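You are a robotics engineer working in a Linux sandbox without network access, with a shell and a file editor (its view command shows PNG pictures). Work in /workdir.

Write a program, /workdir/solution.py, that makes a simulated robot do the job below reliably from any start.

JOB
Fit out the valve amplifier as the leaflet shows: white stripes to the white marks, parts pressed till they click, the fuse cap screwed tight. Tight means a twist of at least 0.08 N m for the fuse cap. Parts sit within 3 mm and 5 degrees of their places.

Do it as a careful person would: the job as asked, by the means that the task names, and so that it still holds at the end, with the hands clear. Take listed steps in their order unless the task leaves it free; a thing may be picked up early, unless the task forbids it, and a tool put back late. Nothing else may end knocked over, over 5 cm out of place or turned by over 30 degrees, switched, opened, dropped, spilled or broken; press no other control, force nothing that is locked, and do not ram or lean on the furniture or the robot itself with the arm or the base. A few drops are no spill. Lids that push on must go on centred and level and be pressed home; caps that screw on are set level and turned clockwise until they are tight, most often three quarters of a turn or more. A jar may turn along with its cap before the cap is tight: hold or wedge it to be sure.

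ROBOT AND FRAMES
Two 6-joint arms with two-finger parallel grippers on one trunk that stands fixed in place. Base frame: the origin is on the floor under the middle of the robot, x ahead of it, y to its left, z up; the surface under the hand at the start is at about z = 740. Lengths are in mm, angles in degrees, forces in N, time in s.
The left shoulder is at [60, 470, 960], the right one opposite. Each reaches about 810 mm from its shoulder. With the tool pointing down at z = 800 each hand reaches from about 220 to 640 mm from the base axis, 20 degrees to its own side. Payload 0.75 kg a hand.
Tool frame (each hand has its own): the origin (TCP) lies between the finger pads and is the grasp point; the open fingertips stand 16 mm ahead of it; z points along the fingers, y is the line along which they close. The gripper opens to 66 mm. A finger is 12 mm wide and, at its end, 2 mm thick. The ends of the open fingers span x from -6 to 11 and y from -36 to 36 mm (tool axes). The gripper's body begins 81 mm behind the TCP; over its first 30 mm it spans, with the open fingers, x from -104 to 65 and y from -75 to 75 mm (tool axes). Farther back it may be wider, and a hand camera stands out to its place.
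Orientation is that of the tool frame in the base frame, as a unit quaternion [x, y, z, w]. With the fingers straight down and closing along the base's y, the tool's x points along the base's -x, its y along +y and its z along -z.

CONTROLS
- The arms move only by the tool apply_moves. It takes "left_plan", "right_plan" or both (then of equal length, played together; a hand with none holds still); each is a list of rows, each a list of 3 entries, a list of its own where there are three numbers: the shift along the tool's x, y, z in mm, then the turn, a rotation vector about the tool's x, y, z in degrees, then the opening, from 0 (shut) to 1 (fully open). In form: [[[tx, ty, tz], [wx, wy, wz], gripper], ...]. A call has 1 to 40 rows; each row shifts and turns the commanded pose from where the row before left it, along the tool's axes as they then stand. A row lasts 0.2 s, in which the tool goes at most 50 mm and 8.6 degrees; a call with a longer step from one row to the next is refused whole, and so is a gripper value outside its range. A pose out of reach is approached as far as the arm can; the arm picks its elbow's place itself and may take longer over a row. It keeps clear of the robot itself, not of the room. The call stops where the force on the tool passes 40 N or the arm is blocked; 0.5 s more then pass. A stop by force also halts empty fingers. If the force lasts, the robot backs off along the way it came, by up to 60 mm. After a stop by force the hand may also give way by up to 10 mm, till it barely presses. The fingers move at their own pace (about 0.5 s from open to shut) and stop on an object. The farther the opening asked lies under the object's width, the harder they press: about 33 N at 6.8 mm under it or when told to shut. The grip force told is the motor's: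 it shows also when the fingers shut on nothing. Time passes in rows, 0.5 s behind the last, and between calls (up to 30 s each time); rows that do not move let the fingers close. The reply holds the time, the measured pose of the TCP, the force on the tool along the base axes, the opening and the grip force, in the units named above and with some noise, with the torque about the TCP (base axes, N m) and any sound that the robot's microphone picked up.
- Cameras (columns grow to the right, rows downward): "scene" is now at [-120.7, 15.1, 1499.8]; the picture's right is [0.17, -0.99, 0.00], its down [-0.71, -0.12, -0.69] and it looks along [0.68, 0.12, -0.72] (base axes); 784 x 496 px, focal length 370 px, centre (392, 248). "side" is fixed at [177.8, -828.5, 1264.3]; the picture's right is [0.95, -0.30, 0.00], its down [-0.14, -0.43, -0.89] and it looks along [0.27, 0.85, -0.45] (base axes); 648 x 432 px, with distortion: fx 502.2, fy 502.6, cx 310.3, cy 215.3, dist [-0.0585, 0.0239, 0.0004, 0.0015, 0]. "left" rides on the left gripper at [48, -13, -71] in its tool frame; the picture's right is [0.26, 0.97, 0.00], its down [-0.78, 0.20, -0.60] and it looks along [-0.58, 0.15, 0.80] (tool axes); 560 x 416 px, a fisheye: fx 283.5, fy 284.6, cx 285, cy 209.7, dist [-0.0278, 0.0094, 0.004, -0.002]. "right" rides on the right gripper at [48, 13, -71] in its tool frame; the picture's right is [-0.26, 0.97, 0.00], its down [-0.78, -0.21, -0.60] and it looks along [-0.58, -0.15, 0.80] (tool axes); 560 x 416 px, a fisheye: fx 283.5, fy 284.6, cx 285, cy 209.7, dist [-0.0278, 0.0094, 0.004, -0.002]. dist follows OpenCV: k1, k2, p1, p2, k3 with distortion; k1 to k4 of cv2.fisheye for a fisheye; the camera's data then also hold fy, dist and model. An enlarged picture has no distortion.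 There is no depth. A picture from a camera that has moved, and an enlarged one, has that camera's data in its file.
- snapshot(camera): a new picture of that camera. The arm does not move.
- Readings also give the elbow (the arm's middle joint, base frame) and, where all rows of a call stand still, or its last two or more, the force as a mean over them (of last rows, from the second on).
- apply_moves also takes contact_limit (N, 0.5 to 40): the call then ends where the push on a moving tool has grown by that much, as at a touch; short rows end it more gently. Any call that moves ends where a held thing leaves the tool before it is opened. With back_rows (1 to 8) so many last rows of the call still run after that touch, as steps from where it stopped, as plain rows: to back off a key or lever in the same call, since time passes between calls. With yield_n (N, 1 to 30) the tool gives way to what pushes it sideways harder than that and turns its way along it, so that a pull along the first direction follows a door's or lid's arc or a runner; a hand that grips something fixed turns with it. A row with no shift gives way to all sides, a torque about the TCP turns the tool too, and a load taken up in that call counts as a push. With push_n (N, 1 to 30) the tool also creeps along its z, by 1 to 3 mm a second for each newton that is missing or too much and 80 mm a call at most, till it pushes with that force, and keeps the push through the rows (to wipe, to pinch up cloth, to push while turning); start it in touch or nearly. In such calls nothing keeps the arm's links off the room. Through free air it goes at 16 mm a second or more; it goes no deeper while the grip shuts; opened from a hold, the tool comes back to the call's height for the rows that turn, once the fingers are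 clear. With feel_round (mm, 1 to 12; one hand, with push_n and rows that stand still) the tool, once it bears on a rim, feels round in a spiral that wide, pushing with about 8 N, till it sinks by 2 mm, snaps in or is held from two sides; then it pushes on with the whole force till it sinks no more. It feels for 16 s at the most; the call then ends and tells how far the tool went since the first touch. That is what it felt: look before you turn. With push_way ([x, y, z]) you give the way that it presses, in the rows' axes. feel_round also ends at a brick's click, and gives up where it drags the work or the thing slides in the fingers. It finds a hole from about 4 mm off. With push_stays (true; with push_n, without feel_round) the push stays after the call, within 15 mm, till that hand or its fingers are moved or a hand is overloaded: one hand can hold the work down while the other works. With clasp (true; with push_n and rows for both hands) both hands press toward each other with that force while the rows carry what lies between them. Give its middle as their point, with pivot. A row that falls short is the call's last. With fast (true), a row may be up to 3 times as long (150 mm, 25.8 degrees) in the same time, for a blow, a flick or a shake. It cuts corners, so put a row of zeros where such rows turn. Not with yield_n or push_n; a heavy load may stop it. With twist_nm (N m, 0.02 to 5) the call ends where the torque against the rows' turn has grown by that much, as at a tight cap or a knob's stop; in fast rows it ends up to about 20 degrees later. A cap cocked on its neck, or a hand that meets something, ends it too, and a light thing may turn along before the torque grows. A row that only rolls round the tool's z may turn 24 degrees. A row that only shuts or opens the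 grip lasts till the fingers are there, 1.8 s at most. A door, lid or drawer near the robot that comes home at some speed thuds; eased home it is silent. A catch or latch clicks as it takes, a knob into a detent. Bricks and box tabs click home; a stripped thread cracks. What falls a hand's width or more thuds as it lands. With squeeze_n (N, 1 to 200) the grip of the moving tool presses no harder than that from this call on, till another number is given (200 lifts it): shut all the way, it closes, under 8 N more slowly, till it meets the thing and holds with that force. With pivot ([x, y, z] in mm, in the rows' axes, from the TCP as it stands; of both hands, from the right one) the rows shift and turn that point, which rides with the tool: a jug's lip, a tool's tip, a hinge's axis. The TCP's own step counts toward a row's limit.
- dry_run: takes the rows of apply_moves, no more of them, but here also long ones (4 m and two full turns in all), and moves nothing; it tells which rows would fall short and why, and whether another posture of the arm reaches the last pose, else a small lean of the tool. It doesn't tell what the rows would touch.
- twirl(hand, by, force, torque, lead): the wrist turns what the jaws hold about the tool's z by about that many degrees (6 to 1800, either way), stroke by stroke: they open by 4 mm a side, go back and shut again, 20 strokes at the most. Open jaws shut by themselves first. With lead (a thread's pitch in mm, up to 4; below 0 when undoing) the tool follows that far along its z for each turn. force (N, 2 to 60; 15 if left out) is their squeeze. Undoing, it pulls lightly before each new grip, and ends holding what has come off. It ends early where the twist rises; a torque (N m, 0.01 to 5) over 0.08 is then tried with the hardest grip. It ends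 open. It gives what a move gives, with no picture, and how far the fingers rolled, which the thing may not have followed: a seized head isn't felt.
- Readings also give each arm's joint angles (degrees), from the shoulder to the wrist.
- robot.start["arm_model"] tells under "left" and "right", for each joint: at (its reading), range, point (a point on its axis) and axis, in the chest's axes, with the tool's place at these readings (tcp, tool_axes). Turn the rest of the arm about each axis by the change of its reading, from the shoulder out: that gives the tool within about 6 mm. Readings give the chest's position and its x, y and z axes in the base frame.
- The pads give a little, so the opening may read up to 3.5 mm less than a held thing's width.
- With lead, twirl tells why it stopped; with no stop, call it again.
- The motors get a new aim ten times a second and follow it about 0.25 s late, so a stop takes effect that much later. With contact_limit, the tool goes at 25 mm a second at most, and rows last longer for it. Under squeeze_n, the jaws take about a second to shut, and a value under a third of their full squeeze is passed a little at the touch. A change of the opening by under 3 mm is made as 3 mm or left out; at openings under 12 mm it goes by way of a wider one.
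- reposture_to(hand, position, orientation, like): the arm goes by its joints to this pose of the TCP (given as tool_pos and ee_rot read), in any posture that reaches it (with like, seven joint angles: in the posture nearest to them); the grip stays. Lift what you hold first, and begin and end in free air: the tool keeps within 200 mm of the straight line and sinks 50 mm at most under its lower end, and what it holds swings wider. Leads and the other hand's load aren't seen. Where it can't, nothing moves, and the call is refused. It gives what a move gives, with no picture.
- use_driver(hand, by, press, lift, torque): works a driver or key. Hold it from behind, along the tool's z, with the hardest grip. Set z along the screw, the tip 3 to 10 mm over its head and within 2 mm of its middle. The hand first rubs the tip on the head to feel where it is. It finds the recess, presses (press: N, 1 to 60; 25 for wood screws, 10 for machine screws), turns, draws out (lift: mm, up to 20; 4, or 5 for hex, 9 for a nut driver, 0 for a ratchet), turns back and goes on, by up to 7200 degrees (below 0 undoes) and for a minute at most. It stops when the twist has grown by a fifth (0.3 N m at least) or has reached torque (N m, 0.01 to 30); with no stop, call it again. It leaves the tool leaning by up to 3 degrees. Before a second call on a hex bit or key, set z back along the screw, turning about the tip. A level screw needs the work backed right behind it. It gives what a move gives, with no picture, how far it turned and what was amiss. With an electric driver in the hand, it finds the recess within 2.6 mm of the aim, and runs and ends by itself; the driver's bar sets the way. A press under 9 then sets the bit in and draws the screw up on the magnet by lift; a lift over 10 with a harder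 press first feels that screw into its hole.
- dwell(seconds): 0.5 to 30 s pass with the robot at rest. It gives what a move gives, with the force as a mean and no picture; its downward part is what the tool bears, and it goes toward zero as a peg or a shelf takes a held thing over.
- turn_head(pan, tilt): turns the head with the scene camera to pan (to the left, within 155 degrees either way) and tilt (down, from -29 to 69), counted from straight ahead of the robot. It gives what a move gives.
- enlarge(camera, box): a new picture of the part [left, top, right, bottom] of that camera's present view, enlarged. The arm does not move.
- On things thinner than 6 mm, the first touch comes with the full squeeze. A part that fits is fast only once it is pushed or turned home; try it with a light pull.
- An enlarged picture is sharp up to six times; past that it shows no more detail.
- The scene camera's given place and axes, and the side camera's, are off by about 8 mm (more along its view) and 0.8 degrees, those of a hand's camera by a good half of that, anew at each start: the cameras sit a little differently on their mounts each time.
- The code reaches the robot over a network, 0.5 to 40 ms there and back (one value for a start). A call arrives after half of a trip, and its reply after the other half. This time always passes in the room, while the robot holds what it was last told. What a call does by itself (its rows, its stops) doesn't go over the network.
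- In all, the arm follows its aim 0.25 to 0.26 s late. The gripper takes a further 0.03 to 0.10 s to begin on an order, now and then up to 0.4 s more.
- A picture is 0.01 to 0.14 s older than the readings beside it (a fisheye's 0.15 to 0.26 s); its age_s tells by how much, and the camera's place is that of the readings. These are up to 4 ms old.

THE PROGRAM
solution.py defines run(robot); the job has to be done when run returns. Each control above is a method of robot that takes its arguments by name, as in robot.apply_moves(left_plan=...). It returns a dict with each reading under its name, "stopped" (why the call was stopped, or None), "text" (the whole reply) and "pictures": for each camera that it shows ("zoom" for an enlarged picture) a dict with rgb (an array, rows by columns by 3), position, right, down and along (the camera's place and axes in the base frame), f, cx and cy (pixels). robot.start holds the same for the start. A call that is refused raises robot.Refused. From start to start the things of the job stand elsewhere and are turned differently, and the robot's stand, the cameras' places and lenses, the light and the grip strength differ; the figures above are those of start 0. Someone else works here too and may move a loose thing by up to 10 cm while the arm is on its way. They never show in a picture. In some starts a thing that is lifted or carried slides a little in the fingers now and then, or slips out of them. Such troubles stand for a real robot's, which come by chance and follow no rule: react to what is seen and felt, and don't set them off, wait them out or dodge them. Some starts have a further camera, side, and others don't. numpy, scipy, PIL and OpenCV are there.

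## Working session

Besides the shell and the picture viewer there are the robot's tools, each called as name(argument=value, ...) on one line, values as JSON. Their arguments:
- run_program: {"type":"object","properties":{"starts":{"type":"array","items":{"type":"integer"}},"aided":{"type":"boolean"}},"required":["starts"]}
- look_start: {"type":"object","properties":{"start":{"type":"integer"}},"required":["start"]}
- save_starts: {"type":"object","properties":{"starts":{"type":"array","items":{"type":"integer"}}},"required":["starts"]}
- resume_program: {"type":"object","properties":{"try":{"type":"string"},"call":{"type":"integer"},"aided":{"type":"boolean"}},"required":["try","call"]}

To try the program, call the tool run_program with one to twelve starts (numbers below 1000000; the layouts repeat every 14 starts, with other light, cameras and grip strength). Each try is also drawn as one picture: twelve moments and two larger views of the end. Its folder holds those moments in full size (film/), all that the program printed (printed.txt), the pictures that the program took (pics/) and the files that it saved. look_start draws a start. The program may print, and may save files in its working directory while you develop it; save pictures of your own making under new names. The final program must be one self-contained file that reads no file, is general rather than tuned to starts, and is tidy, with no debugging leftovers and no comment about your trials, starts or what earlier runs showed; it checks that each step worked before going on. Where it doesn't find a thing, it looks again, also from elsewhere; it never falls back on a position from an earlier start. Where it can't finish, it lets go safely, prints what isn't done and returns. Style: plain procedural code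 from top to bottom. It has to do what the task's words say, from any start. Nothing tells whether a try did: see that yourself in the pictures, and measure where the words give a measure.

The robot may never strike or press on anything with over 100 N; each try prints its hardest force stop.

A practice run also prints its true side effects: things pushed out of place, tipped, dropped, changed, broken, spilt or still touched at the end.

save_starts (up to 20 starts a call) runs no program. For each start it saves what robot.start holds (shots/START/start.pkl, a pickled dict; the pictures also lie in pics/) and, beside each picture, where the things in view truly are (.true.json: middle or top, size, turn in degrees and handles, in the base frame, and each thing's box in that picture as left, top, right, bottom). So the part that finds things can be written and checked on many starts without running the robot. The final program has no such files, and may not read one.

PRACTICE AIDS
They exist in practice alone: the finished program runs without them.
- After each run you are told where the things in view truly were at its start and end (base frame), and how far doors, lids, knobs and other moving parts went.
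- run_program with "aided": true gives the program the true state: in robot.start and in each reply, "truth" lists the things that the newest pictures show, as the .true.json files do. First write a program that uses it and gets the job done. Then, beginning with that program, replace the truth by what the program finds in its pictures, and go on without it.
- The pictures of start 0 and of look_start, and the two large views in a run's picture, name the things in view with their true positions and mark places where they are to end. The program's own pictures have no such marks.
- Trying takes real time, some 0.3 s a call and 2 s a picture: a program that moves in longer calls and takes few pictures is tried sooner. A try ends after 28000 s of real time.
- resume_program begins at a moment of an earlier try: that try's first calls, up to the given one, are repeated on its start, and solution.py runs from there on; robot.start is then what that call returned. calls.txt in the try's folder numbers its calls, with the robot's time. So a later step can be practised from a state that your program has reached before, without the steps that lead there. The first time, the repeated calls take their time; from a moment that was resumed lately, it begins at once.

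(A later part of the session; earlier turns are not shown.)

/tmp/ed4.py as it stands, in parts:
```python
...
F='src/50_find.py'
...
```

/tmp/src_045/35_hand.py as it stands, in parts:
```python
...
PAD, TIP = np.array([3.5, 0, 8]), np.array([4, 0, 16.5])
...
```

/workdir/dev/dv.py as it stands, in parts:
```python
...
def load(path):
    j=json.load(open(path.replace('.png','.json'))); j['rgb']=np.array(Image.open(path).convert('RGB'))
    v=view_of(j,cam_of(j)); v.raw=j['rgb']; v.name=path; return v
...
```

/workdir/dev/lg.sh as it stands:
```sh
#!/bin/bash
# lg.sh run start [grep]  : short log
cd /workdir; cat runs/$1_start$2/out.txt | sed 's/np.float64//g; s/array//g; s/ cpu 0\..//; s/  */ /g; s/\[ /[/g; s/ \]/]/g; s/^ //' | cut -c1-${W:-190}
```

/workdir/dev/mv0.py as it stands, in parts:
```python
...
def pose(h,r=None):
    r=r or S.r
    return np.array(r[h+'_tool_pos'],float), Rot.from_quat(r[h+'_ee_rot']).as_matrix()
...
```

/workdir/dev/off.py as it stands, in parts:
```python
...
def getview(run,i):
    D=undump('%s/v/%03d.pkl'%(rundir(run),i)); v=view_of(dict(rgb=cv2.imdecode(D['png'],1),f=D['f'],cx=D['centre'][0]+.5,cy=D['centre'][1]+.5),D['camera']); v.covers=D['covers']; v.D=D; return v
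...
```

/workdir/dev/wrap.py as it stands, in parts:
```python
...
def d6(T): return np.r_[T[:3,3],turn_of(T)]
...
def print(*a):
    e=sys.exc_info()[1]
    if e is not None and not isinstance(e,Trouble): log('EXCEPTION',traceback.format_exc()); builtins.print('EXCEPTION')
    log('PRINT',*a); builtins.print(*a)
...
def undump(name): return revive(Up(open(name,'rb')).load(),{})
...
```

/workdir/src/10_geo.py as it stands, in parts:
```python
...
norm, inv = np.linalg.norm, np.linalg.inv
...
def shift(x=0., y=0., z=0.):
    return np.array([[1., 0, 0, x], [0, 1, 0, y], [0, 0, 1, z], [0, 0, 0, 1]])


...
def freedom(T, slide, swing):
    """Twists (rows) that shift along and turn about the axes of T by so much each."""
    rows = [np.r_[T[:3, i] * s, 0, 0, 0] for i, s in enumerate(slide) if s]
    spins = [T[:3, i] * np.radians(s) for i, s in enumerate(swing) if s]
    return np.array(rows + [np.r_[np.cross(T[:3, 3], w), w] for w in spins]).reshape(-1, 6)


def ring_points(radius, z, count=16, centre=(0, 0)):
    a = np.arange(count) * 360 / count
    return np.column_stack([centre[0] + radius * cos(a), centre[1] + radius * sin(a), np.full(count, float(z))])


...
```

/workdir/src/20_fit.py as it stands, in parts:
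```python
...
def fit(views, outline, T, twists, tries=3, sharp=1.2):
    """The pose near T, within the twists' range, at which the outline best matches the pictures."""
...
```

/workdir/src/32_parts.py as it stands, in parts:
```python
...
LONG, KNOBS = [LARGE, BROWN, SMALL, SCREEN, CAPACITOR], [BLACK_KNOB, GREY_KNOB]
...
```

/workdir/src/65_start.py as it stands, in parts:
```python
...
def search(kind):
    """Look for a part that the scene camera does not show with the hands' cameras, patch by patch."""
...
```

```bash
cd /workdir; W=190 sh dev/lg.sh 046 315 | awk '/JOB 10/,/JOB 11/' | grep -v "chassis_fit" | grep -v "scene find_load"| awk '/#609/,/#654/' | cut -c1-170; python dev/sv.py raw 046:315:170,174,177,178,180-191 w=330 c=6
```

```text
1077.8 #609 fit v178 left load_seen score 0.34 sup 39 moved [-9.2 3. 3.7 3.7 8.6 -0.2]
1077.8 #609 lies_as_it_did ['left'] (False, (0.34), 'z27 t-84 turn-106')
1083.0 #611 fit v179 scene show score 0.24 sup 27 moved [-0.4 1.4 0.1 -0.1 -1.9 -0.]
1083.0 #612 find_load ['left'] z29 t-98 turn-105 cpu 3.0
1083.0 #612 stripe_turn [] (-51.5, 0, [(0.0, 0), (0.0, 0), (0.03, -109)])
1090.5 #614 fit v181 scene show score 0.28 sup 31 moved [-0.5 2.1 -1. -0.2 -0.2 0.]
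1090.5 #614 stripe_turn [] (15.0, 0, [(0.0, 0), (0.0, 0), (0.03, -109), (0.0, 0)])
1093.3 #616 fit v182 scene show score 0.53 sup 53 moved [-10.8 5.2 -1.1 2.6 4.4 0.]
1093.3 #616 stripe_turn [] (0.2, 1, [(0.0, 0), (0.0, 0), (0.03, -109), (0.0, 0), (1.21, 0)])
1093.3 #616 find_stripe ['left', 1] None
1093.3 #616 plan_handover ['left'] ('z62 t-24 turn-30', 'cost 3.1', ([313.9, -53.6, 1002.3]))
1099.7 #618 fit v183 left load_seen score 0.20 sup 21 moved [-0.9 -0.9 0.8 -0.3 0.3 -0.4]
1099.7 #618 lies_as_it_did ['left'] (True, (0.2), 'z29 t-98 turn-106')
1103.5 #620 fit v184 right hand_over score 0.15 sup 13 moved [-4.9 -3.5 1.1 -0.2 0.2 0.]
1111.8 #625 close_on ['right', (42.0)] (True, 40.7)
1118.5 #628 CHECKPOINT taken
1118.5 #628 stripe_turn [] (0.0, 0, [(0.0, 0)])
1123.9 #630 fit v185 scene show score 0.24 sup 31 moved [-10.3 2.3 -1.7 1.5 1.8 0.]
1123.9 #630 stripe_turn [] (-0.7, 1, [(0.0, 0), (0.61, -1)])
1126.5 #632 fit v186 scene show score 0.44 sup 52 moved [-8.1 2.2 2. 0.9 1.6 0.]
1126.5 #632 stripe_turn [] (-0.5, 2, [(0.0, 0), (0.61, -1), (0.62, 0)])
1126.5 #632 find_stripe ['right', 2] None
1130.8 #633 line_up ['right'] ('z66 t-25 turn-30', 'q', ([52.6, 45.5, 51.1, 3.6, 58.8, -9.]))
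1130.8 #636 fit v188 right load_seen score 0.21 sup 39 moved [1.6 3.9 6.2 5.5 -2.9 -0.]
1130.8 #636 LOAD views 2 foot [2.6 1.3 38.9] lean [-2.5 -5.7] change [1.6 3.9 6.2 5.5 -2.9 -0.]
1130.8 #636 TROUBLE the large valve is not to be seen in the hand in ['persist', 'fit_part', 'fit_part', 'seat_part', 'seat_part', 'pass_rim']
1130.8 #636 PRINT Trouble: the large valve is not to be seen in the hand.
1137.7 #639 fit v190 scene check_chassis score 0.89 sup 350 moved [-0. 0. -0. 0. 0. -0.]
1137.7 #639 check_chassis [] ((0.1), ([399. , 28.6, 788. , 0. , 0. , 179.6]))
1137.7 #645 survey 6s 4 of 4 black k/s74(464,-307) large v/l47(618,511) grey kn/s82(388,-119) grey kn/s74(455,-410)
1137.7 #645 ======== JOB 10 large valve
1137.7 #645 CHECKPOINT job 10
1137.7 #645 CHECKPOINT taken
1137.7 #645 stripe_turn [] (0.0, 0, [(0.0, 0)])
1151.6 #647 fit v197 scene show score 0.27 sup 33 moved [-7.6 8.2 1.8 5.1 2. -0.]
1151.6 #647 stripe_turn [] (-0.3, 1, [(0.0, 0), (0.68, 0)])
1154.2 #649 fit v198 scene show score 0.44 sup 52 moved [-7.7 2.1 1.6 1.4 1.7 0.]
1154.2 #649 stripe_turn [] (-0.1, 2, [(0.0, 0), (0.68, 0), (0.66, 0)])
1154.2 #649 find_stripe ['right', 2] None
1158.6 #650 line_up ['right'] ('z66 t-25 turn-29', 'q', ([52.6, 45.3, 51.6, 4.1, 58.2, -9.1]))
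1158.6 #653 fit v200 right load_seen score 0.22 sup 42 moved [0.5 4.7 6.8 4.1 -1. 0.1]
1158.6 #653 LOAD views 2 foot [2.9 0.9 38.8] lean [-0.8 -4.] change [0.5 4.7 6.8 4.1 -1. 0.1]
1158.6 #653 TROUBLE the large valve is not to be seen in the hand in ['persist', 'fit_part', 'fit_part', 'seat_part', 'seat_part', 'pass_rim']
1158.6 #653 PRINT Trouble: the large valve is not to be seen in the hand.
1165.5 #656 fit v202 scene check_chassis score 0.89 sup 351 moved [0. -0. -0. 0. 0. -0.]
1165.5 #656 check_chassis [] ((0.0), ([399. , 28.6, 788. , 0. , 0. , 179.6]))
1165.5 #662 survey 5s 4 of 4 black k/s74(464,-307) large v/l48(618,511) grey kn/s82(388,-119) grey kn/s74(455,-410)
1165.5 #662 ======== JOB 10 large valve
1165.5 #662 CHECKPOINT job 10
1165.5 #662 CHECKPOINT taken
1165.5 #662 stripe_turn [] (0.0, 0, [(0.0, 0)])
1179.4 #664 fit v209 scene show score 0.27 sup 33 moved [-8.9 3.5 -2. 0.6 1.2 -0.]
1179.4 #664 stripe_turn [] (-2.2, 1, [(0.0, 0), (0.57, -2)])
1182.0 #666 fit v210 scene show score 0.46 sup 54 moved [-7.1 4.4 -1.7 1.5 0.5 -0.]
1182.0 #666 stripe_turn [] (-2.1, 2, [(0.0, 0), (0.57, -2), (0.73, -2)])
1182.0 #666 find_stripe ['right', 2] None
1186.3 #667 line_up ['right'] ('z66 t-25 turn-27', 'q', ([52.1, 45.1, 52.3, 5.3, 58.1, -12.1]))
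1186.3 #670 fit v212 right load_seen score 0.24 sup 45 moved [-0.5 4.7 8.2 3.8 0.1 0.1]
1186.3 #670 LOAD views 2 foot [1.3 3.9 39.1] lean [0.2 -3.8] change [-0.5 4.7 8.2 3.8 0.1 0.1]
1186.3 #670 TROUBLE the large valve is not to be seen in the hand in ['persist', 'fit_part', 'fit_part', 'seat_part', 'seat_part', 'pass_rim']
1186.3 #670 PRINT Trouble: the large valve is not to be seen in the hand.
1203.6 #683 survey 7s 5 of 5 black k/s75(464,-307) large v/l60(460,-187) large v/l47(618,511) grey kn/s82(388,-119) grey kn/s73(455,-410)
1203.6 #683 set_down ['right'] [455.8 -410.9 748.] cpu 9.3
1203.6 #684 fit v220 scene check_chassis score 0.89 sup 350 moved [-0. 0. -0. -0. -0. 0.]
1203.6 #684 check_chassis [] ((0.0), ([399. , 28.6, 788. , 0. , 0. , 179.6]))
1203.6 #690 survey 6s 5 of 5 black k/s74(464,-307) large v/l61(462,-188) large v/l48(618,511) grey kn/s82(388,-119) grey kn/s74(455,-410)
1203.6 #690 ======== JOB 10 large valve
1203.6 #690 CHECKPOINT job 10
1203.6 #690 make_room [] 
1227.1 #692 look_closely v227 large valve lying 64/62l 22/8l moved [-3. 2. 2.] 0
1237.1 #699 close_on ['right', (31.9)] (True, 32.2)
1238.9 #700 pick_up [] ('large valve', 'right', 'z36 t100 turn-91', 'cost 0.1', False, ([459.5, -186.8, 761.8]), 'q', ([38. , 39.1, 83.9, -18.9, 57.6, -81.8])) cpu 1.8
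1238.9 #701 fit v228 right load_seen score 0.64 sup 75 moved [1.7 -0.1 -0.3 -0.6 0.9 0.]
1238.9 #701 lies_as_it_did ['right'] (True, (0.64), 'z37 t101 turn-91')
1243.3 #703 fit v229 scene show score 0.58 sup 69 moved [-0.9 1.1 0.7 0. -0.1 -0.]
1243.3 #703 stripe_turn [] (73.8, 1, [(0.0, 0), (0.0, 0), (0.68, 74)])
1243.3 #703 find_stripe ['right', 1] None
1243.3 #703 plan_handover ['right'] ('z62 t-12 turn180', 'cost 1.7', ([429.9, -75.3, 1001.5])) cpu 4.1
1252.0 #705 fit v230 right load_seen score 0.69 sup 80 moved [-0.4 0.2 0.3 0.4 -0.1 -0.]
1252.0 #705 lies_as_it_did ['right'] (True, (0.69), 'z37 t101 turn-165')
1256.9 #707 fit v231 left hand_over score 0.63 sup 64 moved [0.1 1.5 2. 0.2 0.3 0.]
1264.0 #712 close_on ['left', (42.0)] (True, 40.7)
1270.5 #715 CHECKPOINT taken
1270.5 #715 stripe_turn [] (0.0, 0, [(0.0, 0)])
1277.1 #717 fit v232 scene show score 0.67 sup 80 moved [0.8 2.8 -2.1 1.2 0. 0.]
1277.1 #717 stripe_turn [] (-0.2, 1, [(0.0, 0), (0.29, 0)])
1280.0 #719 fit v233 scene show score 0.67 sup 79 moved [-0.1 3.4 -1.8 1. 0.1 -0.]
1280.0 #719 stripe_turn [] (0.1, 2, [(0.0, 0), (0.29, 0), (0.88, 0)])
1280.0 #719 find_stripe ['left', 2] None
1284.5 #720 line_up ['left'] ('z61 t-12 turn179', 'q', ([45.8, 42.5, 55.4, 8.5, 73.9, -46.7]))
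1284.5 #723 fit v235 left load_seen score 0.51 sup 96 moved [-0.2 0.7 -0. 1.1 0.2 0.]
1284.5 #723 LOAD views 2 foot [-0.3 1.6 29.2] lean [0.3 -1.] change [-0.2 0.7 -0. 1.1 0.2 0.]
1292.4 #729 bear_down ['left', 10.5, 0] (([0.2, -0.4, 10.7, -0.2, 0.1, -0.]), 'F', ([3.3, -2.5, 2.5]), 'w', 40.7)
1293.5 #730 bear_down ['left', 7.0, 0] (([0.3, -1.3, 6.6, -0.3, -0.2, -0.]), 'F', ([1.9, -2.4, 3.6]), 'w', 40.7)
1293.5 #730 sinks_past ['left', 14] True
1293.5 #733 fit v238 left load_seen score 0.53 sup 100 moved [0.1 1.2 -0.3 0.8 -0.1 0.]
1293.5 #733 LOAD views 2 foot [0.2 0.2 6.4] lean [-0.2 -0.3] change [0.1 1.2 -0.3 0.8 -0.1 0.]
1296.4 #734 bear_down ['left', -2] (([0.1, 0.6, 2.1, 0.5, 0.1, 0.2]), 'F', ([-8.2, 8.8, 5.1]), 'w', 40.7)
1297.7 #735 bear_down ['left', (-2.9), 5] (([-0.3, -0.4, 1.9, -0.2, 0.6, -0.2]), 'F', ([-0.8, 0.9, 13.6]), 'w', 40.7)
1299.1 #736 bear_down ['left', (-3.1), 10] (([-0.5, -0.7, 1.6, -0.2, 0.6, -0.2]), 'F', ([0.8, -1.1, 19.5]), 'w', 40.7)
1299.1 #737 TEXT apply_moves None heard: snap
1300.4 #737 bear_down ['left', (-3.4), 15] (([-0.7, -1.3, 0.6, -0.7, 0.9, -0.5]), 'F', ([8.2, -8.3, 26.8]), 'w', 40.7)
1301.4 #738 bear_down ['left', (0.1), 5] (([-0.6, -1.3, 0.7, -0.4, 0.6, -0.5]), 'F', ([-5.5, 4.3, 8.4]), 'w', 40.7)
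1301.4 #738 press_home ['left'] heard: snap
1303.9 #740 ======== JOB 11 large valve
```

View /workdir/view/a.png

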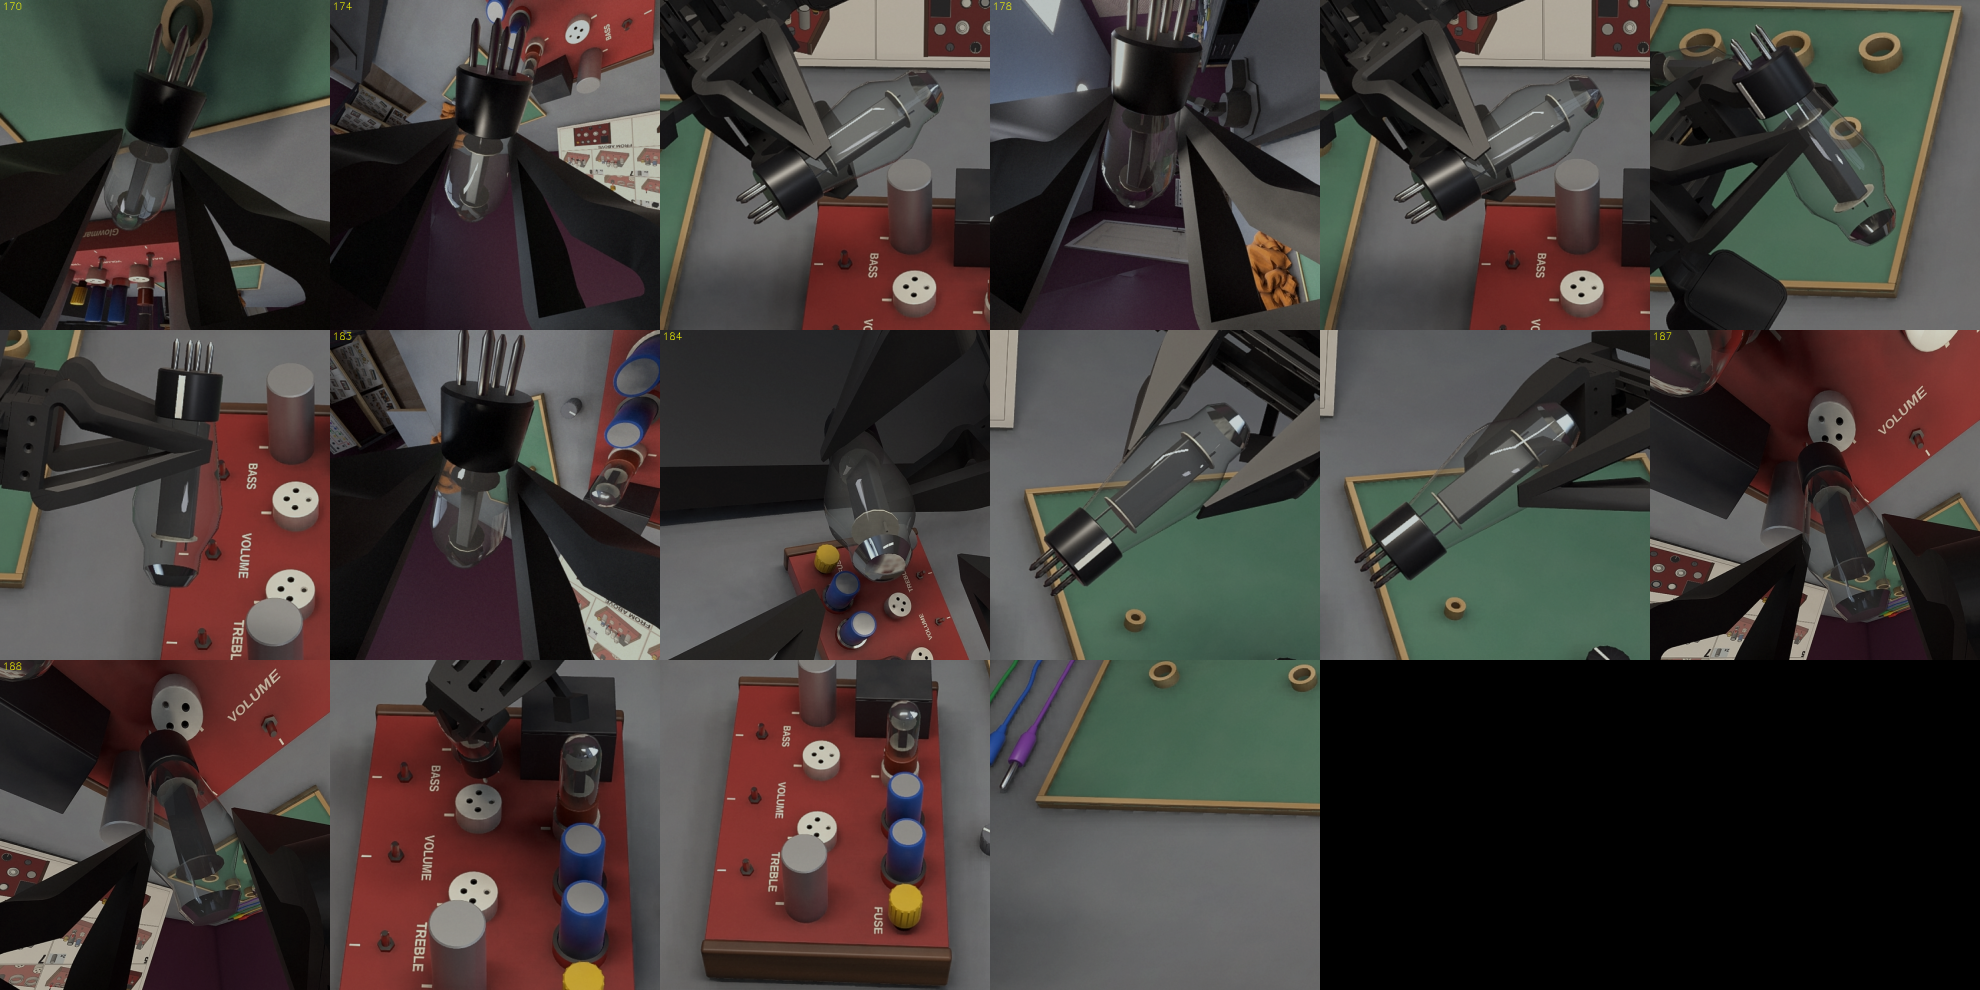

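```bash
cd /workdir; sed -n 1,200p dev/wrap.py | cut -c1-240; sed -n '/^def freedom/,$p' src/20_fit.py
```

```text
# ======================= development wrappers =======================
import pickle, time, os, sys, io, contextlib, traceback, builtins
np.set_printoptions(precision=1, suppress=True, linewidth=220)
cv2.setNumThreads(1)
KINDS={k.name:k for k in SEARCH_ORDER}
def d6(T): return np.r_[T[:3,3],turn_of(T)]
DEV=Record(calls=0,views=0,out=None,ims=[],truth=None)
def log(*a):
    DEV.out.write('%6.1f #%d '%(state.reading['time'] if hasattr(state,'reading') else 0,DEV.calls)+' '.join(('%.2f'%x if isinstance(x,float) else str(x)) for x in a)+'\n'); DEV.out.flush()
def print(*a):
    e=sys.exc_info()[1]
    if e is not None and not isinstance(e,Trouble): log('EXCEPTION',traceback.format_exc()); builtins.print('EXCEPTION')
    log('PRINT',*a); builtins.print(*a)
_note=note
def note(reply):
    state.reading=reply; return _note(reply)
class Proxy:
    def __init__(s,r): s.r=r; s.start=r.start; s.Refused=r.Refused
    def __getattr__(s,n):
        f=getattr(s.r,n)
        def g(**k):
            DEV.calls+=1
            r=f(**k)
            odd=[l for l in r['text'].splitlines() if not any(l.startswith(p) for p in ('stops so far','time','left joints','right joints','left_','right_','chest','head pan','truth'))] if n not in('enlarge','snapshot') else []
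            if odd or r.get('stopped'): log('  TEXT',n,r.get('stopped'),' | '.join(odd)[:400])
            if 'truth' in r: DEV.truth=r['truth']
            return r
        return g
class Pk(pickle.Pickler):
    def persistent_id(s,o):
        if isinstance(o,Record) and hasattr(o,'profile'): return o.name
    def reducer_override(s,o):
        if isinstance(o,Record): return (dict,(),None,None,iter([kv for kv in vars(o).items() if kv[0]!='view']+[('__rec__',1)]))
        return NotImplemented
class Up(pickle.Unpickler):
    def persistent_load(s,n): return KINDS[n]
def revive(o,memo):
    if id(o) in memo: return memo[id(o)]
    if isinstance(o,dict):
        if '__rec__' in o:
            r=memo[id(o)]=Record(); vars(r).update({k:revive(v,memo) for k,v in o.items() if k!='__rec__'}); return r
        return {k:revive(v,memo) for k,v in o.items()}
    if isinstance(o,(list,tuple)): return type(o)(revive(v,memo) for v in o)
    return o
def dump(o,name):
    with open(name,'wb') as f: Pk(f).dump(o)
def undump(name): return revive(Up(open(name,'rb')).load(),{})
def snapshot_state():
    return dict(state={k:v for k,v in vars(state).items() if k not in('robot','reading','lenses')},lenses={c:{k:(v if k!='rgb' else v.shape) for k,v in l.items()} for c,l in state.lenses.items()},
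                world={k:v for k,v in vars(world).items() if k!='heights'},arms=arms,calls=DEV.calls,views=DEV.views)
def checkpoint(tag):
    dump(snapshot_state(),'ck%04d.pkl'%DEV.calls); log('CHECKPOINT',tag)
def restore(name):
    D=undump(name); vars(state).update(D['state']); vars(world).update(D['world']); arms.update(D['arms'])
    state.lenses={c:{**l,'rgb':np.zeros(l['rgb'],np.uint8)} for c,l in D['lenses'].items()}
    DEV.calls,DEV.views=D['calls'],D['views']
    world.fitted=[next(j for j in JOBS if j.kind is f.kind and np.allclose(j.pose,f.pose)) for f in world.fitted]
    if not hasattr(state,'gains'): state.gains=pickle.load(open(os.path.dirname(name)+'/gains.pkl','rb'))
    for p in world.loose: p.edges=0
    world.measured=getattr(world,'measured',[])
    if hasattr(world,'backdrop'): map_room()
def overlay(view,items):
    im=np.ascontiguousarray(np.clip(view.raw,0,255).astype(np.uint8)).copy()
    for outline,T,col in items:
        for p in trace(view,outline,T,np.zeros((1,6))).pixels: cv2.circle(im,(int(p[0]*16),int(p[1]*16)),13,col,-1,cv2.LINE_AA,4)
    return im
def keep_image(name,im): cv2.imwrite(name,im[...,::-1],[cv2.IMWRITE_JPEG_QUALITY,92])
_look,_fit=look,fit
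def look(camera,points):
    v=_look(camera,points); DEV.views+=1; v.id=DEV.views; v.items=[]; v.cam=camera
    os.makedirs('v',exist_ok=True)
    dump(dict(png=cv2.imencode('.png',np.clip(np.asarray(v.raw)+.5,0,255).astype(np.uint8))[1],camera=v.camera,f=v.f,centre=v.centre,covers=v.covers,cam=camera,tools={h:tool(h) for h in HANDS},loads={h:arms[h].load for h in HANDS},
              chassis=getattr(world,'chassis',None),fitted=world.fitted,loose=world.loose,by=sys._getframe(1).f_code.co_name,call=DEV.calls),'v/%03d.pkl'%v.id)
    return v
def fit(views,outline,T,twists,*a,**k):
    r=_fit(views,outline,T,twists,*a,**k); v=views[0]
    if hasattr(v,'id'):
        who=sys._getframe(1).f_code.co_name
        if who!='matched': log('  fit v%d %s %s score %.2f sup %d'%(v.id,v.cam,who,r.score,r.support),'moved',d6(inv(T)@r.pose))
        for v in views:
            im=overlay(v,[(outline,r.pose,(255,255,0))]); cv2.putText(im,'%d %s %.2f'%(v.id,who,r.score),(4,16),0,.55,(255,255,0),1,cv2.LINE_AA); keep_image('v/%03d.jpg'%v.id,im)
            dump(dict(T=T,pose=r.pose,covers=v.covers,camera=v.camera),'v/%03d_%s.pkl'%(v.id,who))
    return r
_find_parts=find_parts
def find_parts(plan,wanted,*a):
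    t=time.process_time(); parts=_find_parts(plan,wanted,*a); plan.free=None
    keep_image('survey%04d.jpg'%DEV.calls,np.rot90(overlay(plan,[(p.kind.outline,p.pose,(255,255,0)) for p in parts]+[(lambda e,st=st:tray_edges(st),T,(255,0,0)) for T,st in zip(world.trays,(STANDS,FUSE_STAND))])))
    log('survey %.0fs'%(time.process_time()-t),len(parts),'of',len(wanted),' '.join('%s/%s%d(%d,%d)'%(p.kind.name[:7],p.stance[0],p.score*100,*p.pose[:2,3]) for p in parts)); return parts
def traced(name,show=lambda r,*a,**k:''):
    f=globals()[name]
    def g(*a,**k):
        t=time.process_time(); r=f(*a,**k); log(name,[x if isinstance(x,(str,int)) else round(x,1) for x in a if isinstance(x,(str,int,float))],show(r,*a,**k),'cpu %.1f'%(time.process_time()-t)); return r
    globals()[name]=g
def force(h): return np.array(state.reading[h+'_wrist_force'])
def _init(s,*a): Exception.__init__(s,*a); log('TROUBLE',*a,'in',[f.name for f in traceback.extract_stack()[-7:-1] if f.name!='g'])
Trouble.__init__=_init
def session(body):
    def run(robot):
        DEV.out=open('out.txt','w')
        try: body(Proxy(robot))
        except Exception: log('CRASH',traceback.format_exc()); builtins.print('CRASH',traceback.format_exc()[-300:])
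        log('END cpu',time.process_time())
    return run
def resume(robot,name):
    state.robot=robot; restore(name); note(robot.start)
def true_offset(kind,seat_local,tag=''):
    if 'truth' not in state.robot.start: return
    tr=state.robot.snapshot(camera='scene').get('truth')
    if not tr: return
    tr=tr if isinstance(tr,list) else tr['things']
    ch=[t for t in tr if 'chassis' in t['name']][0]; C=shift(*ch['centre'][:2],DECK)@rz(ch['yaw'])
    own=[t for t in tr if t['name'].endswith(kind.name)]
    if not own: return log('TRUE none')
    t=min(own,key=lambda t:norm((carry(inv(C@seat_local),t['centre']))[:2]))
    log('TRUE',tag,kind.name,'foot',carry(inv(C@seat_local),t['centre'])-Z*(kind.height-kind.pins)/2,'yaw',wrap(t['yaw']-ch['yaw']),'tilt',t['tilt'])
```

```bash
cd /workdir; cat src/20_fit.py | sed -n '60,228p'; grep -n "def freedom" -A14 src/*.py | head -30
```

```text
    return np.column_stack([centre + radius * out, np.cross(Z, out), outside * out + upward * Z,
                            np.full(count, weight)])


def flank_edges(eye, centre, low, high, outside=0, weight=1., step=3.):
    """The two outlines of an upright cone's flank between low and high, each (radius, z)."""
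    (r0, z0), (r1, z1) = low, high
    to_eye = eye - [centre[0], centre[1], z0]
    share = (r0 + to_eye[2] * (r1 - r0) / (z1 - z0)) / max(norm(to_eye[:2]), 1e-6)
    if abs(share) >= 0.98:
        return np.zeros((0, 10))
    rows = []
    for side in (-1, 1):
        a = heading(to_eye) + side * np.degrees(np.arccos(share))
        out = np.array([cos(a), sin(a), 0])
        rows.append(line_edge(np.r_[centre[:2], z0] + r0 * out, np.r_[centre[:2], z1] + r1 * out,
                              outside * out, weight, step))
    return np.vstack(rows)


def trace(view, outline, T, twists):
    """The outline's visible points in the picture, with their normals and how the twists move them."""
    eye = view.camera[:3, 3]
    rows = outline(carry(inv(T), eye))
    points = carry(T, rows[:, :3])
    pixels = project(view, points)
    seen = inside(view, pixels) & ((points - eye) @ view.camera[:3, 2] > 15)
    seen[seen] = ~hidden(points[seen], eye, view.covers, 0.8)
    if view.free is not None and len(rows):
        seen &= sample(view.free, pixels) > 0.5
    rows, points, pixels = rows[seen], points[seen], pixels[seen]
    tangent = project(view, points + 0.1 * rows[:, 3:6] @ T[:3, :3].T) - pixels
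    normal = unit(tangent) @ [[0, 1], [-1, 0]]
    side = ((project(view, points + 0.1 * rows[:, 6:9] @ T[:3, :3].T) - pixels) * normal).sum(1)
    signed = np.abs(side) > 1e-3
    normal[signed & (side < 0)] *= -1
    moved = points + 0.01 * (twists[:, None, :3] + np.cross(twists[:, None, 3:], points))
    flow = (project(view, moved) - pixels) / 0.01
    squeezed = norm(tangent, axis=1) * norm(points - eye, axis=1) / (0.1 * view.f)
    return Record(pixels=pixels, normal=normal, signed=signed, flow=flow, weight=rows[:, 9] * np.clip(squeezed, 0.1, 1))


def edge_strength(view, across, lengthwise, signed):
    """0 to 1: how clearly the colour steps across an edge, given the slopes across and along it."""
    step = np.where(signed, across @ LUMINANCE, norm(across, axis=-1) / 1.6)
    step = np.maximum(step - 0.6 * norm(lengthwise, axis=-1), 0)
    return step, step ** 2 / (step ** 2 + view.faint ** 2)


def fine_edges(view):
    """Edge strength (0 to 255) at each pixel, for 12 signed and 6 unsigned directions."""
    gx, gy = view.slopes
    xx, xy, yy = (np.einsum("ijk,ijk->ij", a, b) for a, b in ((gx, gx), (gx, gy), (gy, gy)))
    light_x, light_y, layers = gx @ LUMINANCE, gy @ LUMINANCE, [None] * 18
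    for k in range(6):
        c, s = np.float32(cos(30 * k)), np.float32(sin(30 * k))
        across = np.abs(c * c * xx + 2 * c * s * xy + s * s * yy)
        spoil, step = 0.45 * np.sqrt(np.abs(xx + yy - across)), c * light_x + s * light_y
        for index, value in ((k, step), (k + 6, -step), (k + 12, np.sqrt(across) / 1.6)):
            value = np.maximum(value - spoil, 0) ** 2
            strength = value / (value + np.float32(view.faint ** 2))
            layers[index] = cv2.convertScaleAbs(cv2.blur(strength, (2, 2)), alpha=255)
    return layers


def edge_maps(view, cell):
    """Edge strength (0 to 1) in cells of so many pixels, for each of the directions."""
    if "fine" not in view.maps:
        view.maps["fine"] = fine_edges(view)
    if cell not in view.maps:
        maps = []
        for fine in view.maps["fine"]:
            near = cv2.blur(cv2.dilate(fine, np.ones((cell + 1, cell + 1), np.uint8)), (cell + 1, cell + 1))
            near = near[cell // 2::cell, cell // 2::cell] / np.float32(255)
            maps.append(np.pad(near - 0.6 * cv2.blur(near, (9, 9)), 1))
        view.maps[cell] = np.array(maps)
    return view.maps[cell]


def edge_layers(traced):
    direction = np.round(atan2(traced.normal[:, 1], traced.normal[:, 0]) / 30).astype(int)
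    return np.where(traced.signed, direction % 12, 12 + direction % 6)


def rough_scores(view, traced, offsets, cell):
    """How well the traced outline lies on edges for each row of offsets (amounts of its twists)."""
    maps = edge_maps(view, cell)
    pixels = traced.pixels + np.tensordot(offsets, traced.flow, 1)
    cells = np.clip((pixels / cell + 1).astype(int), 0, np.array(maps.shape[:0:-1]) - 1)
    return maps[edge_layers(traced), cells[..., 1], cells[..., 0]] @ traced.weight


def rough_guesses(views, outline, T, twists, count):
    """The likeliest poses on a grid over the twists' range: amounts of the twists, and the grid's step in pixels."""
    traces = [trace(view, outline, T, twists) for view in views]
    flow = np.concatenate([t.flow.reshape(len(twists), -1) for t in traces], 1)
    if flow.shape[1] < 20:
        return []
    modes, spans, _ = np.linalg.svd(flow / np.sqrt(flow.shape[1] / 2), full_matrices=False)
    for cell in (3, 4, 6, 8, 12, 16, 24):
        steps = np.floor(2.6 * spans / cell + 0.3).astype(int)
        if np.prod(2. * steps + 1) < 20000:
            break
    grid = np.array(list(itertools.product(*[np.arange(-n, n + 1) for n in steps])))
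    offsets = grid * cell / np.maximum(spans, 1e-6) @ modes.T
    near = norm(offsets, axis=1) < 3.2
    grid, offsets = grid[near], offsets[near]
    total = sum(t.weight.sum() for t in traces)
    score = sum(rough_scores(v, t, offsets, cell) for v, t in zip(views, traces)) / total
    score -= 0.004 * (offsets ** 2).sum(1)
    guesses = []
    for _ in range(count):
        best = score.argmax()
        if score[best] > -9:
            guesses.append((offsets[best], cell))
        score[np.abs(grid - grid[best]).max(1) <= 1] = -10
    return guesses


def edge_candidates(view, traced, reach):
    """For each point, the offsets along its normal of the four clearest edges, and their strengths."""
    n = traced.normal[:, None, None]
    t = n @ [[0, 1], [-1, 0]]
    offsets = np.arange(-reach - 1, reach + 2.)
    pixels = traced.pixels[:, None, None] + offsets[:, None, None] * n + np.array([-1.5, 0, 1.5])[:, None] * t
    gx, gy = (sample(slope, pixels).mean(2) for slope in view.slopes)
    step, strength = edge_strength(view, gx * n[..., 0] + gy * n[..., 1], gx * t[..., 0] + gy * t[..., 1],
                                   traced.signed[:, None])
    left, middle, right = step[:, :-2], step[:, 1:-1], step[:, 2:]
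    peak = np.where((middle > left) & (middle >= right), strength[:, 1:-1], 0)
    exact = offsets[1:-1] + np.clip(0.5 * (right - left) / np.maximum(2 * middle - left - right, 1e-9), -0.5, 0.5)
    order = np.argsort(-peak * (1 - 0.3 * np.abs(exact) / reach), axis=1)[:, :4]
    return np.take_along_axis(exact, order, 1), np.take_along_axis(peak, order, 1)


def settle(views, outline, T0, twists, amounts, blur, sharp):
    """Pull the outline onto the nearest edges, ever more narrowly."""
    found = Record(pose=screw(amounts @ twists) @ T0, score=0., support=0., amounts=amounts,
                   spread=np.eye(len(twists)))
    for width in [w for w in (8, 5, 3, 2) if sharp < w <= blur] + [sharp, sharp]:
        traces = [(v, trace(v, outline, found.pose, twists)) for v in views]
        traces = [(v, t) for v, t in traces if len(t.weight)]
        if sum(len(t.weight) for _, t in traces) < 8:
            return found
        candidates = [edge_candidates(v, t, int(2.5 * width + 2)) for v, t in traces]
        offset, strength = (np.vstack([c[i] for c in candidates]) for i in (0, 1))
        slope = np.vstack([np.einsum("kni,ni->nk", t.flow, t.normal) for _, t in traces])
        weight = np.concatenate([t.weight for _, t in traces])
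        change = np.zeros(len(twists))
        for _ in range(4):
            belief = strength * np.exp(-0.5 * ((offset - (slope @ change)[:, None]) / width) ** 2)
            share = belief / (belief.sum(1, keepdims=True) + 0.15) * weight[:, None] / (3 * width ** 2)
            information = (slope.T * share.sum(1)) @ slope + np.eye(len(twists))
            change = np.linalg.solve(information, slope.T @ (share * offset).sum(1) - found.amounts)
        amounts = found.amounts + change
        support = belief.max(1) @ weight
        found = Record(pose=screw(amounts @ twists) @ T0, score=support / weight.sum(), support=support,
                       amounts=amounts, spread=np.linalg.inv(information))
    return found


def fit(views, outline, T, twists, tries=3, sharp=1.2):
    """The pose near T, within the twists' range, at which the outline best matches the pictures."""
    starts = [(np.zeros(len(twists)), 3)]
    if tries:
        starts += rough_guesses(views, outline, T, twists, tries)
    results = [settle(views, outline, T, twists, amounts, max(cell, 3), sharp) for amounts, cell in starts]
    return max(results, key=lambda r: r.support * (1 - 0.006 * r.amounts @ r.amounts))

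src/10_geo.py:117:def freedom(T, slide, swing):
src/10_geo.py-118-    """Twists (rows) that shift along and turn about the axes of T by so much each."""
src/10_geo.py-119-    rows = [np.r_[T[:3, i] * s, 0, 0, 0] for i, s in enumerate(slide) if s]
src/10_geo.py-120-    spins = [T[:3, i] * np.radians(s) for i, s in enumerate(swing) if s]
src/10_geo.py-121-    return np.array(rows + [np.r_[np.cross(T[:3, 3], w), w] for w in spins]).reshape(-1, 6)
src/10_geo.py-122-
src/10_geo.py-123-
src/10_geo.py-124-def ring_points(radius, z, count=16, centre=(0, 0)):
src/10_geo.py-125-    a = np.arange(count) * 360 / count
src/10_geo.py-126-    return np.column_stack([centre[0] + radius * cos(a), centre[1] + radius * sin(a), np.full(count, float(z))])
src/10_geo.py-127-
src/10_geo.py-128-
src/10_geo.py-129-def hull(points):
src/10_geo.py-130-    """A convex solid: its corners and its faces' planes (rows n, d with n . x + d <= 0 inside)."""
src/10_geo.py-131-    points = np.asarray(points, float)
```

```bash
cd /workdir; export OMP_NUM_THREADS=1 OPENBLAS_NUM_THREADS=1; cat > /tmp/t2.py <<'E'
exec(open('/workdir/dev/off.py').read())
import re,time
for d in sorted(glob.glob('/workdir/runs/04[356]_start*')):
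    L=open(d+'/out.txt').read().splitlines()
    seen=set()
    for l in L:
        m=re.search(r'fit v(\d+) (\w+) load_seen score ([\d.]+)',l)
        if not m or m[1] in seen: continue
        seen.add(m[1]); i=int(m[1])
        if float(m[3])>=0.40: continue
        v=getview(d,i); hand=v.D['cam']; load=v.D['loads'][hand]
        if load.kind in KNOBS: continue
        views=[v]; F=undump('%s/v/%03d_load_seen.pkl'%(d,i)); v.covers=F['covers']
        p='%s/v/%03d_load_seen.pkl'%(d,i+1)
        if os.path.exists(p):
            w=getview(d,i+1); G=undump(p)
            if w.D['cam']=='scene': w.covers,w.camera=G['covers'],G['camera']; views.append(w)
        T=v.D['tools'][hand]; pad=T@shift(*PAD); t=time.process_time()
        tw=freedom(pad,(3,.5,3),(.8,5,.8))
        f0=fit(views,load.kind.outline,F['T'],tw,4)
        G=[pad@shift(*o[[0,2,1]])@shift(*-PAD)@inv(T)@F['T'] for o in ring_points(11,0,6)]
        f1=max((fit(views,load.kind.outline,g,freedom(pad,(3,1.5,3),(1.5,5,1.5)),3) for g in G+[F['T']]),key=lambda f:f.support*f.score)
        print(d[-12:],i,load.kind.name,len(views),'%.2f/%d -> %.2f/%d'%(f0.score,f0.support,f1.score,f1.support),d6(inv(pad)@f1.pose@inv(F['T'])@pad),'%.1fs'%(time.process_time()-t),flush=True)
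E
timeout 550 python /tmp/t2.py
```

```text
043_start251 76 small valve 1 0.36/18 -> 0.40/19 [ 0.3 -0.3 -4.3 -0.7  7.9 -0.4] 0.5s
045_start302 35 transformer cover 2 0.36/59 -> 0.36/62 [-0.8 -0.3  0.8  0.5  0.   0.1] 1.3s
045_start302 44 transformer cover 2 0.38/73 -> 0.38/73 [-0.7 -0.1  0.8 -0.2 -4.4 -0.1] 1.4s
045_start302 102 small valve 2 0.35/21 -> 0.36/19 [-1.9  1.2  4.   0.   2.3  0. ] 1.3s
045_start302 131 brown-based valve 2 0.38/32 -> 0.39/35 [  9.3   1.   -0.2   1.  -12.6   0.8] 1.2s
045_start302 134 brown-based valve 2 0.40/32 -> 0.40/32 [-0.2  0.1 -1.6  0.7  1.3  0.4] 1.3s
045_start302 140 brown-based valve 2 0.39/34 -> 0.39/34 [ 0.3  0.4 -1.2  0.3 -2.5  0.2] 1.3s
045_start302 143 brown-based valve 2 0.37/31 -> 0.38/31 [0.  0.2 0.  0.4 0.5 0.3] 1.3s
045_start304 47 fuse 2 0.35/15 -> 0.40/18 [ 1.2  0.7 -5.1 -0.  -4.2  0.1] 1.1s
045_start304 50 fuse 2 0.34/10 -> 0.39/14 [-0.   0.7 -4.7  0.3  0.2 -0.2] 1.1s
045_start304 173 large valve 1 0.37/39 -> 0.38/39 [-0.4  0.2 -0.3  0.  -1.5  0. ] 0.7s
045_start304 174 large valve 1 0.37/38 -> 0.37/38 [ 0.3  0.  -0.2 -0.   0.3 -0.2] 0.7s
045_start304 178 large valve 1 0.37/38 -> 0.37/38 [-0.3  0.   0.   0.  -0.8  0. ] 0.7s
045_start305 48 transformer cover 2 0.39/65 -> 0.40/66 [ 0.3 -0.   0.6  0.1  0.1 -0. ] 1.2s
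045_start306 174 large valve 2 0.23/18 -> 0.26/20 [  5.6   0.6 -11.3  -0.6   0.4  -0.4] 1.1s
045_start306 186 large valve 2 0.26/20 -> 0.32/25 [  6.    0.9 -11.   -0.4  -0.6  -0.2] 1.1s
045_start306 189 large valve 2 0.28/22 -> 0.32/25 [  5.8  -0.3 -10.2  -0.   -0.1   0. ] 1.3s
045_start307 97 small valve 1 0.30/21 -> 0.63/44 [ 4.1  0.5  7.6 -0.1  8.5  4.4] 0.5s
045_start309 95 small valve 2 0.38/23 -> 0.41/23 [-2.4  1.8  1.9  0.8  3.4  0.2] 1.1s
045_start309 192 large valve 2 0.38/68 -> 0.38/68 [2.4 0.3 3.4 0.2 0.5 0. ] 1.5s
046_start311 269 large valve 2 0.24/22 -> 0.28/21 [-11.8  -2.5   1.3   2.    8.8   1.7] 1.5s
046_start311 283 large valve 2 0.20/18 -> 0.20/19 [ 7.3  0.6  3.6 -0.5 -2.6 -0.3] 1.6s
046_start313 99 small valve 2 0.37/17 -> 0.35/16 [ 0.7  0.3 -0.8 -0.1  0.8 -0.2] 1.2s
046_start315 174 large valve 1 0.35/37 -> 0.54/54 [-1.2 -1.9 -0.  -0.2  4.3 -5.3] 0.8s
046_start315 178 large valve 1 0.34/39 -> 0.35/39 [-5.2  0.1 11.1  0.1 -6.  -2.7] 0.8s
046_start315 183 large valve 1 0.20/21 -> 0.55/55 [ 3.1 -2.   8.6 -0.5 -5.1 -6.8] 0.7s
046_start315 188 large valve 2 0.19/37 -> 0.39/73 [-8.8 -1.1  1.   6.1  9.1 -3.7] 1.5s
046_start315 200 large valve 2 0.22/41 -> 0.42/77 [-3.2 -1.6 -0.9  6.6  2.9 -3.3] 1.7s
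046_start315 212 large valve 2 0.24/44 -> 0.37/66 [-2.1 -3.6 -0.1  4.7  2.7 -2.3] 1.7s
046_start315 244 large valve 1 0.32/27 -> 0.39/33 [ 0.4  0.  -0.6 -2.7  1.9 -0. ] 0.6s
046_start315 247 large valve 1 0.38/32 -> 0.41/35 [ 0.2 -0.  -0.3 -1.4 -0.4  0. ] 0.6s
046_start316 108 small valve 2 0.27/12 -> 0.33/14 [-8.1  0.5  8.5  0.2 -1.3  0.1] 1.0s
046_start316 111 small valve 2 0.22/10 -> 0.37/14 [-4.   2.9 -1.3 -0.4 -1.3 -0.5] 1.0s
046_start316 123 small valve 2 0.31/13 -> 0.40/17 [-10.5   0.7   7.4  -0.5  -2.3  -0.5] 1.0s
046_start316 126 small valve 2 0.24/9 -> 0.30/12 [ 6.   1.7 -7.6 -1.3 -5.5 -1.8] 1.0s
046_start316 138 small valve 2 0.20/8 -> 0.26/10 [-4.9  1.   8.3 -0.5 -7.2 -0.5] 1.1s
046_start318 51 fuse 2 0.37/14 -> 0.43/19 [ 2.2  1.4 -5.9  1.4 -4.1 -1. ] 0.9s
046_start318 101 small valve 1 0.37/21 -> 0.57/34 [  3.   -0.3 -10.2  -0.1  -4.3  -0.3] 0.5s
046_start319 107 small valve 1 0.39/22 -> 0.40/22 [-0.7  0.4 -0.1  0.7 -3.5  0.9] 0.5s
046_start319 108 small valve 1 0.39/22 -> 0.43/23 [-0.1 -0.3  0.4  1.2  0.6  1.6] 0.5s
046_start319 227 large valve 2 0.36/52 -> 0.36/52 [-3.7  0.7 -6.8  0.5 -2.1  0.2] 1.3s
046_start319 230 large valve 2 0.34/51 -> 0.34/52 [-1.7  1.2  0.7  1.   0.9  0.4] 1.4s
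```

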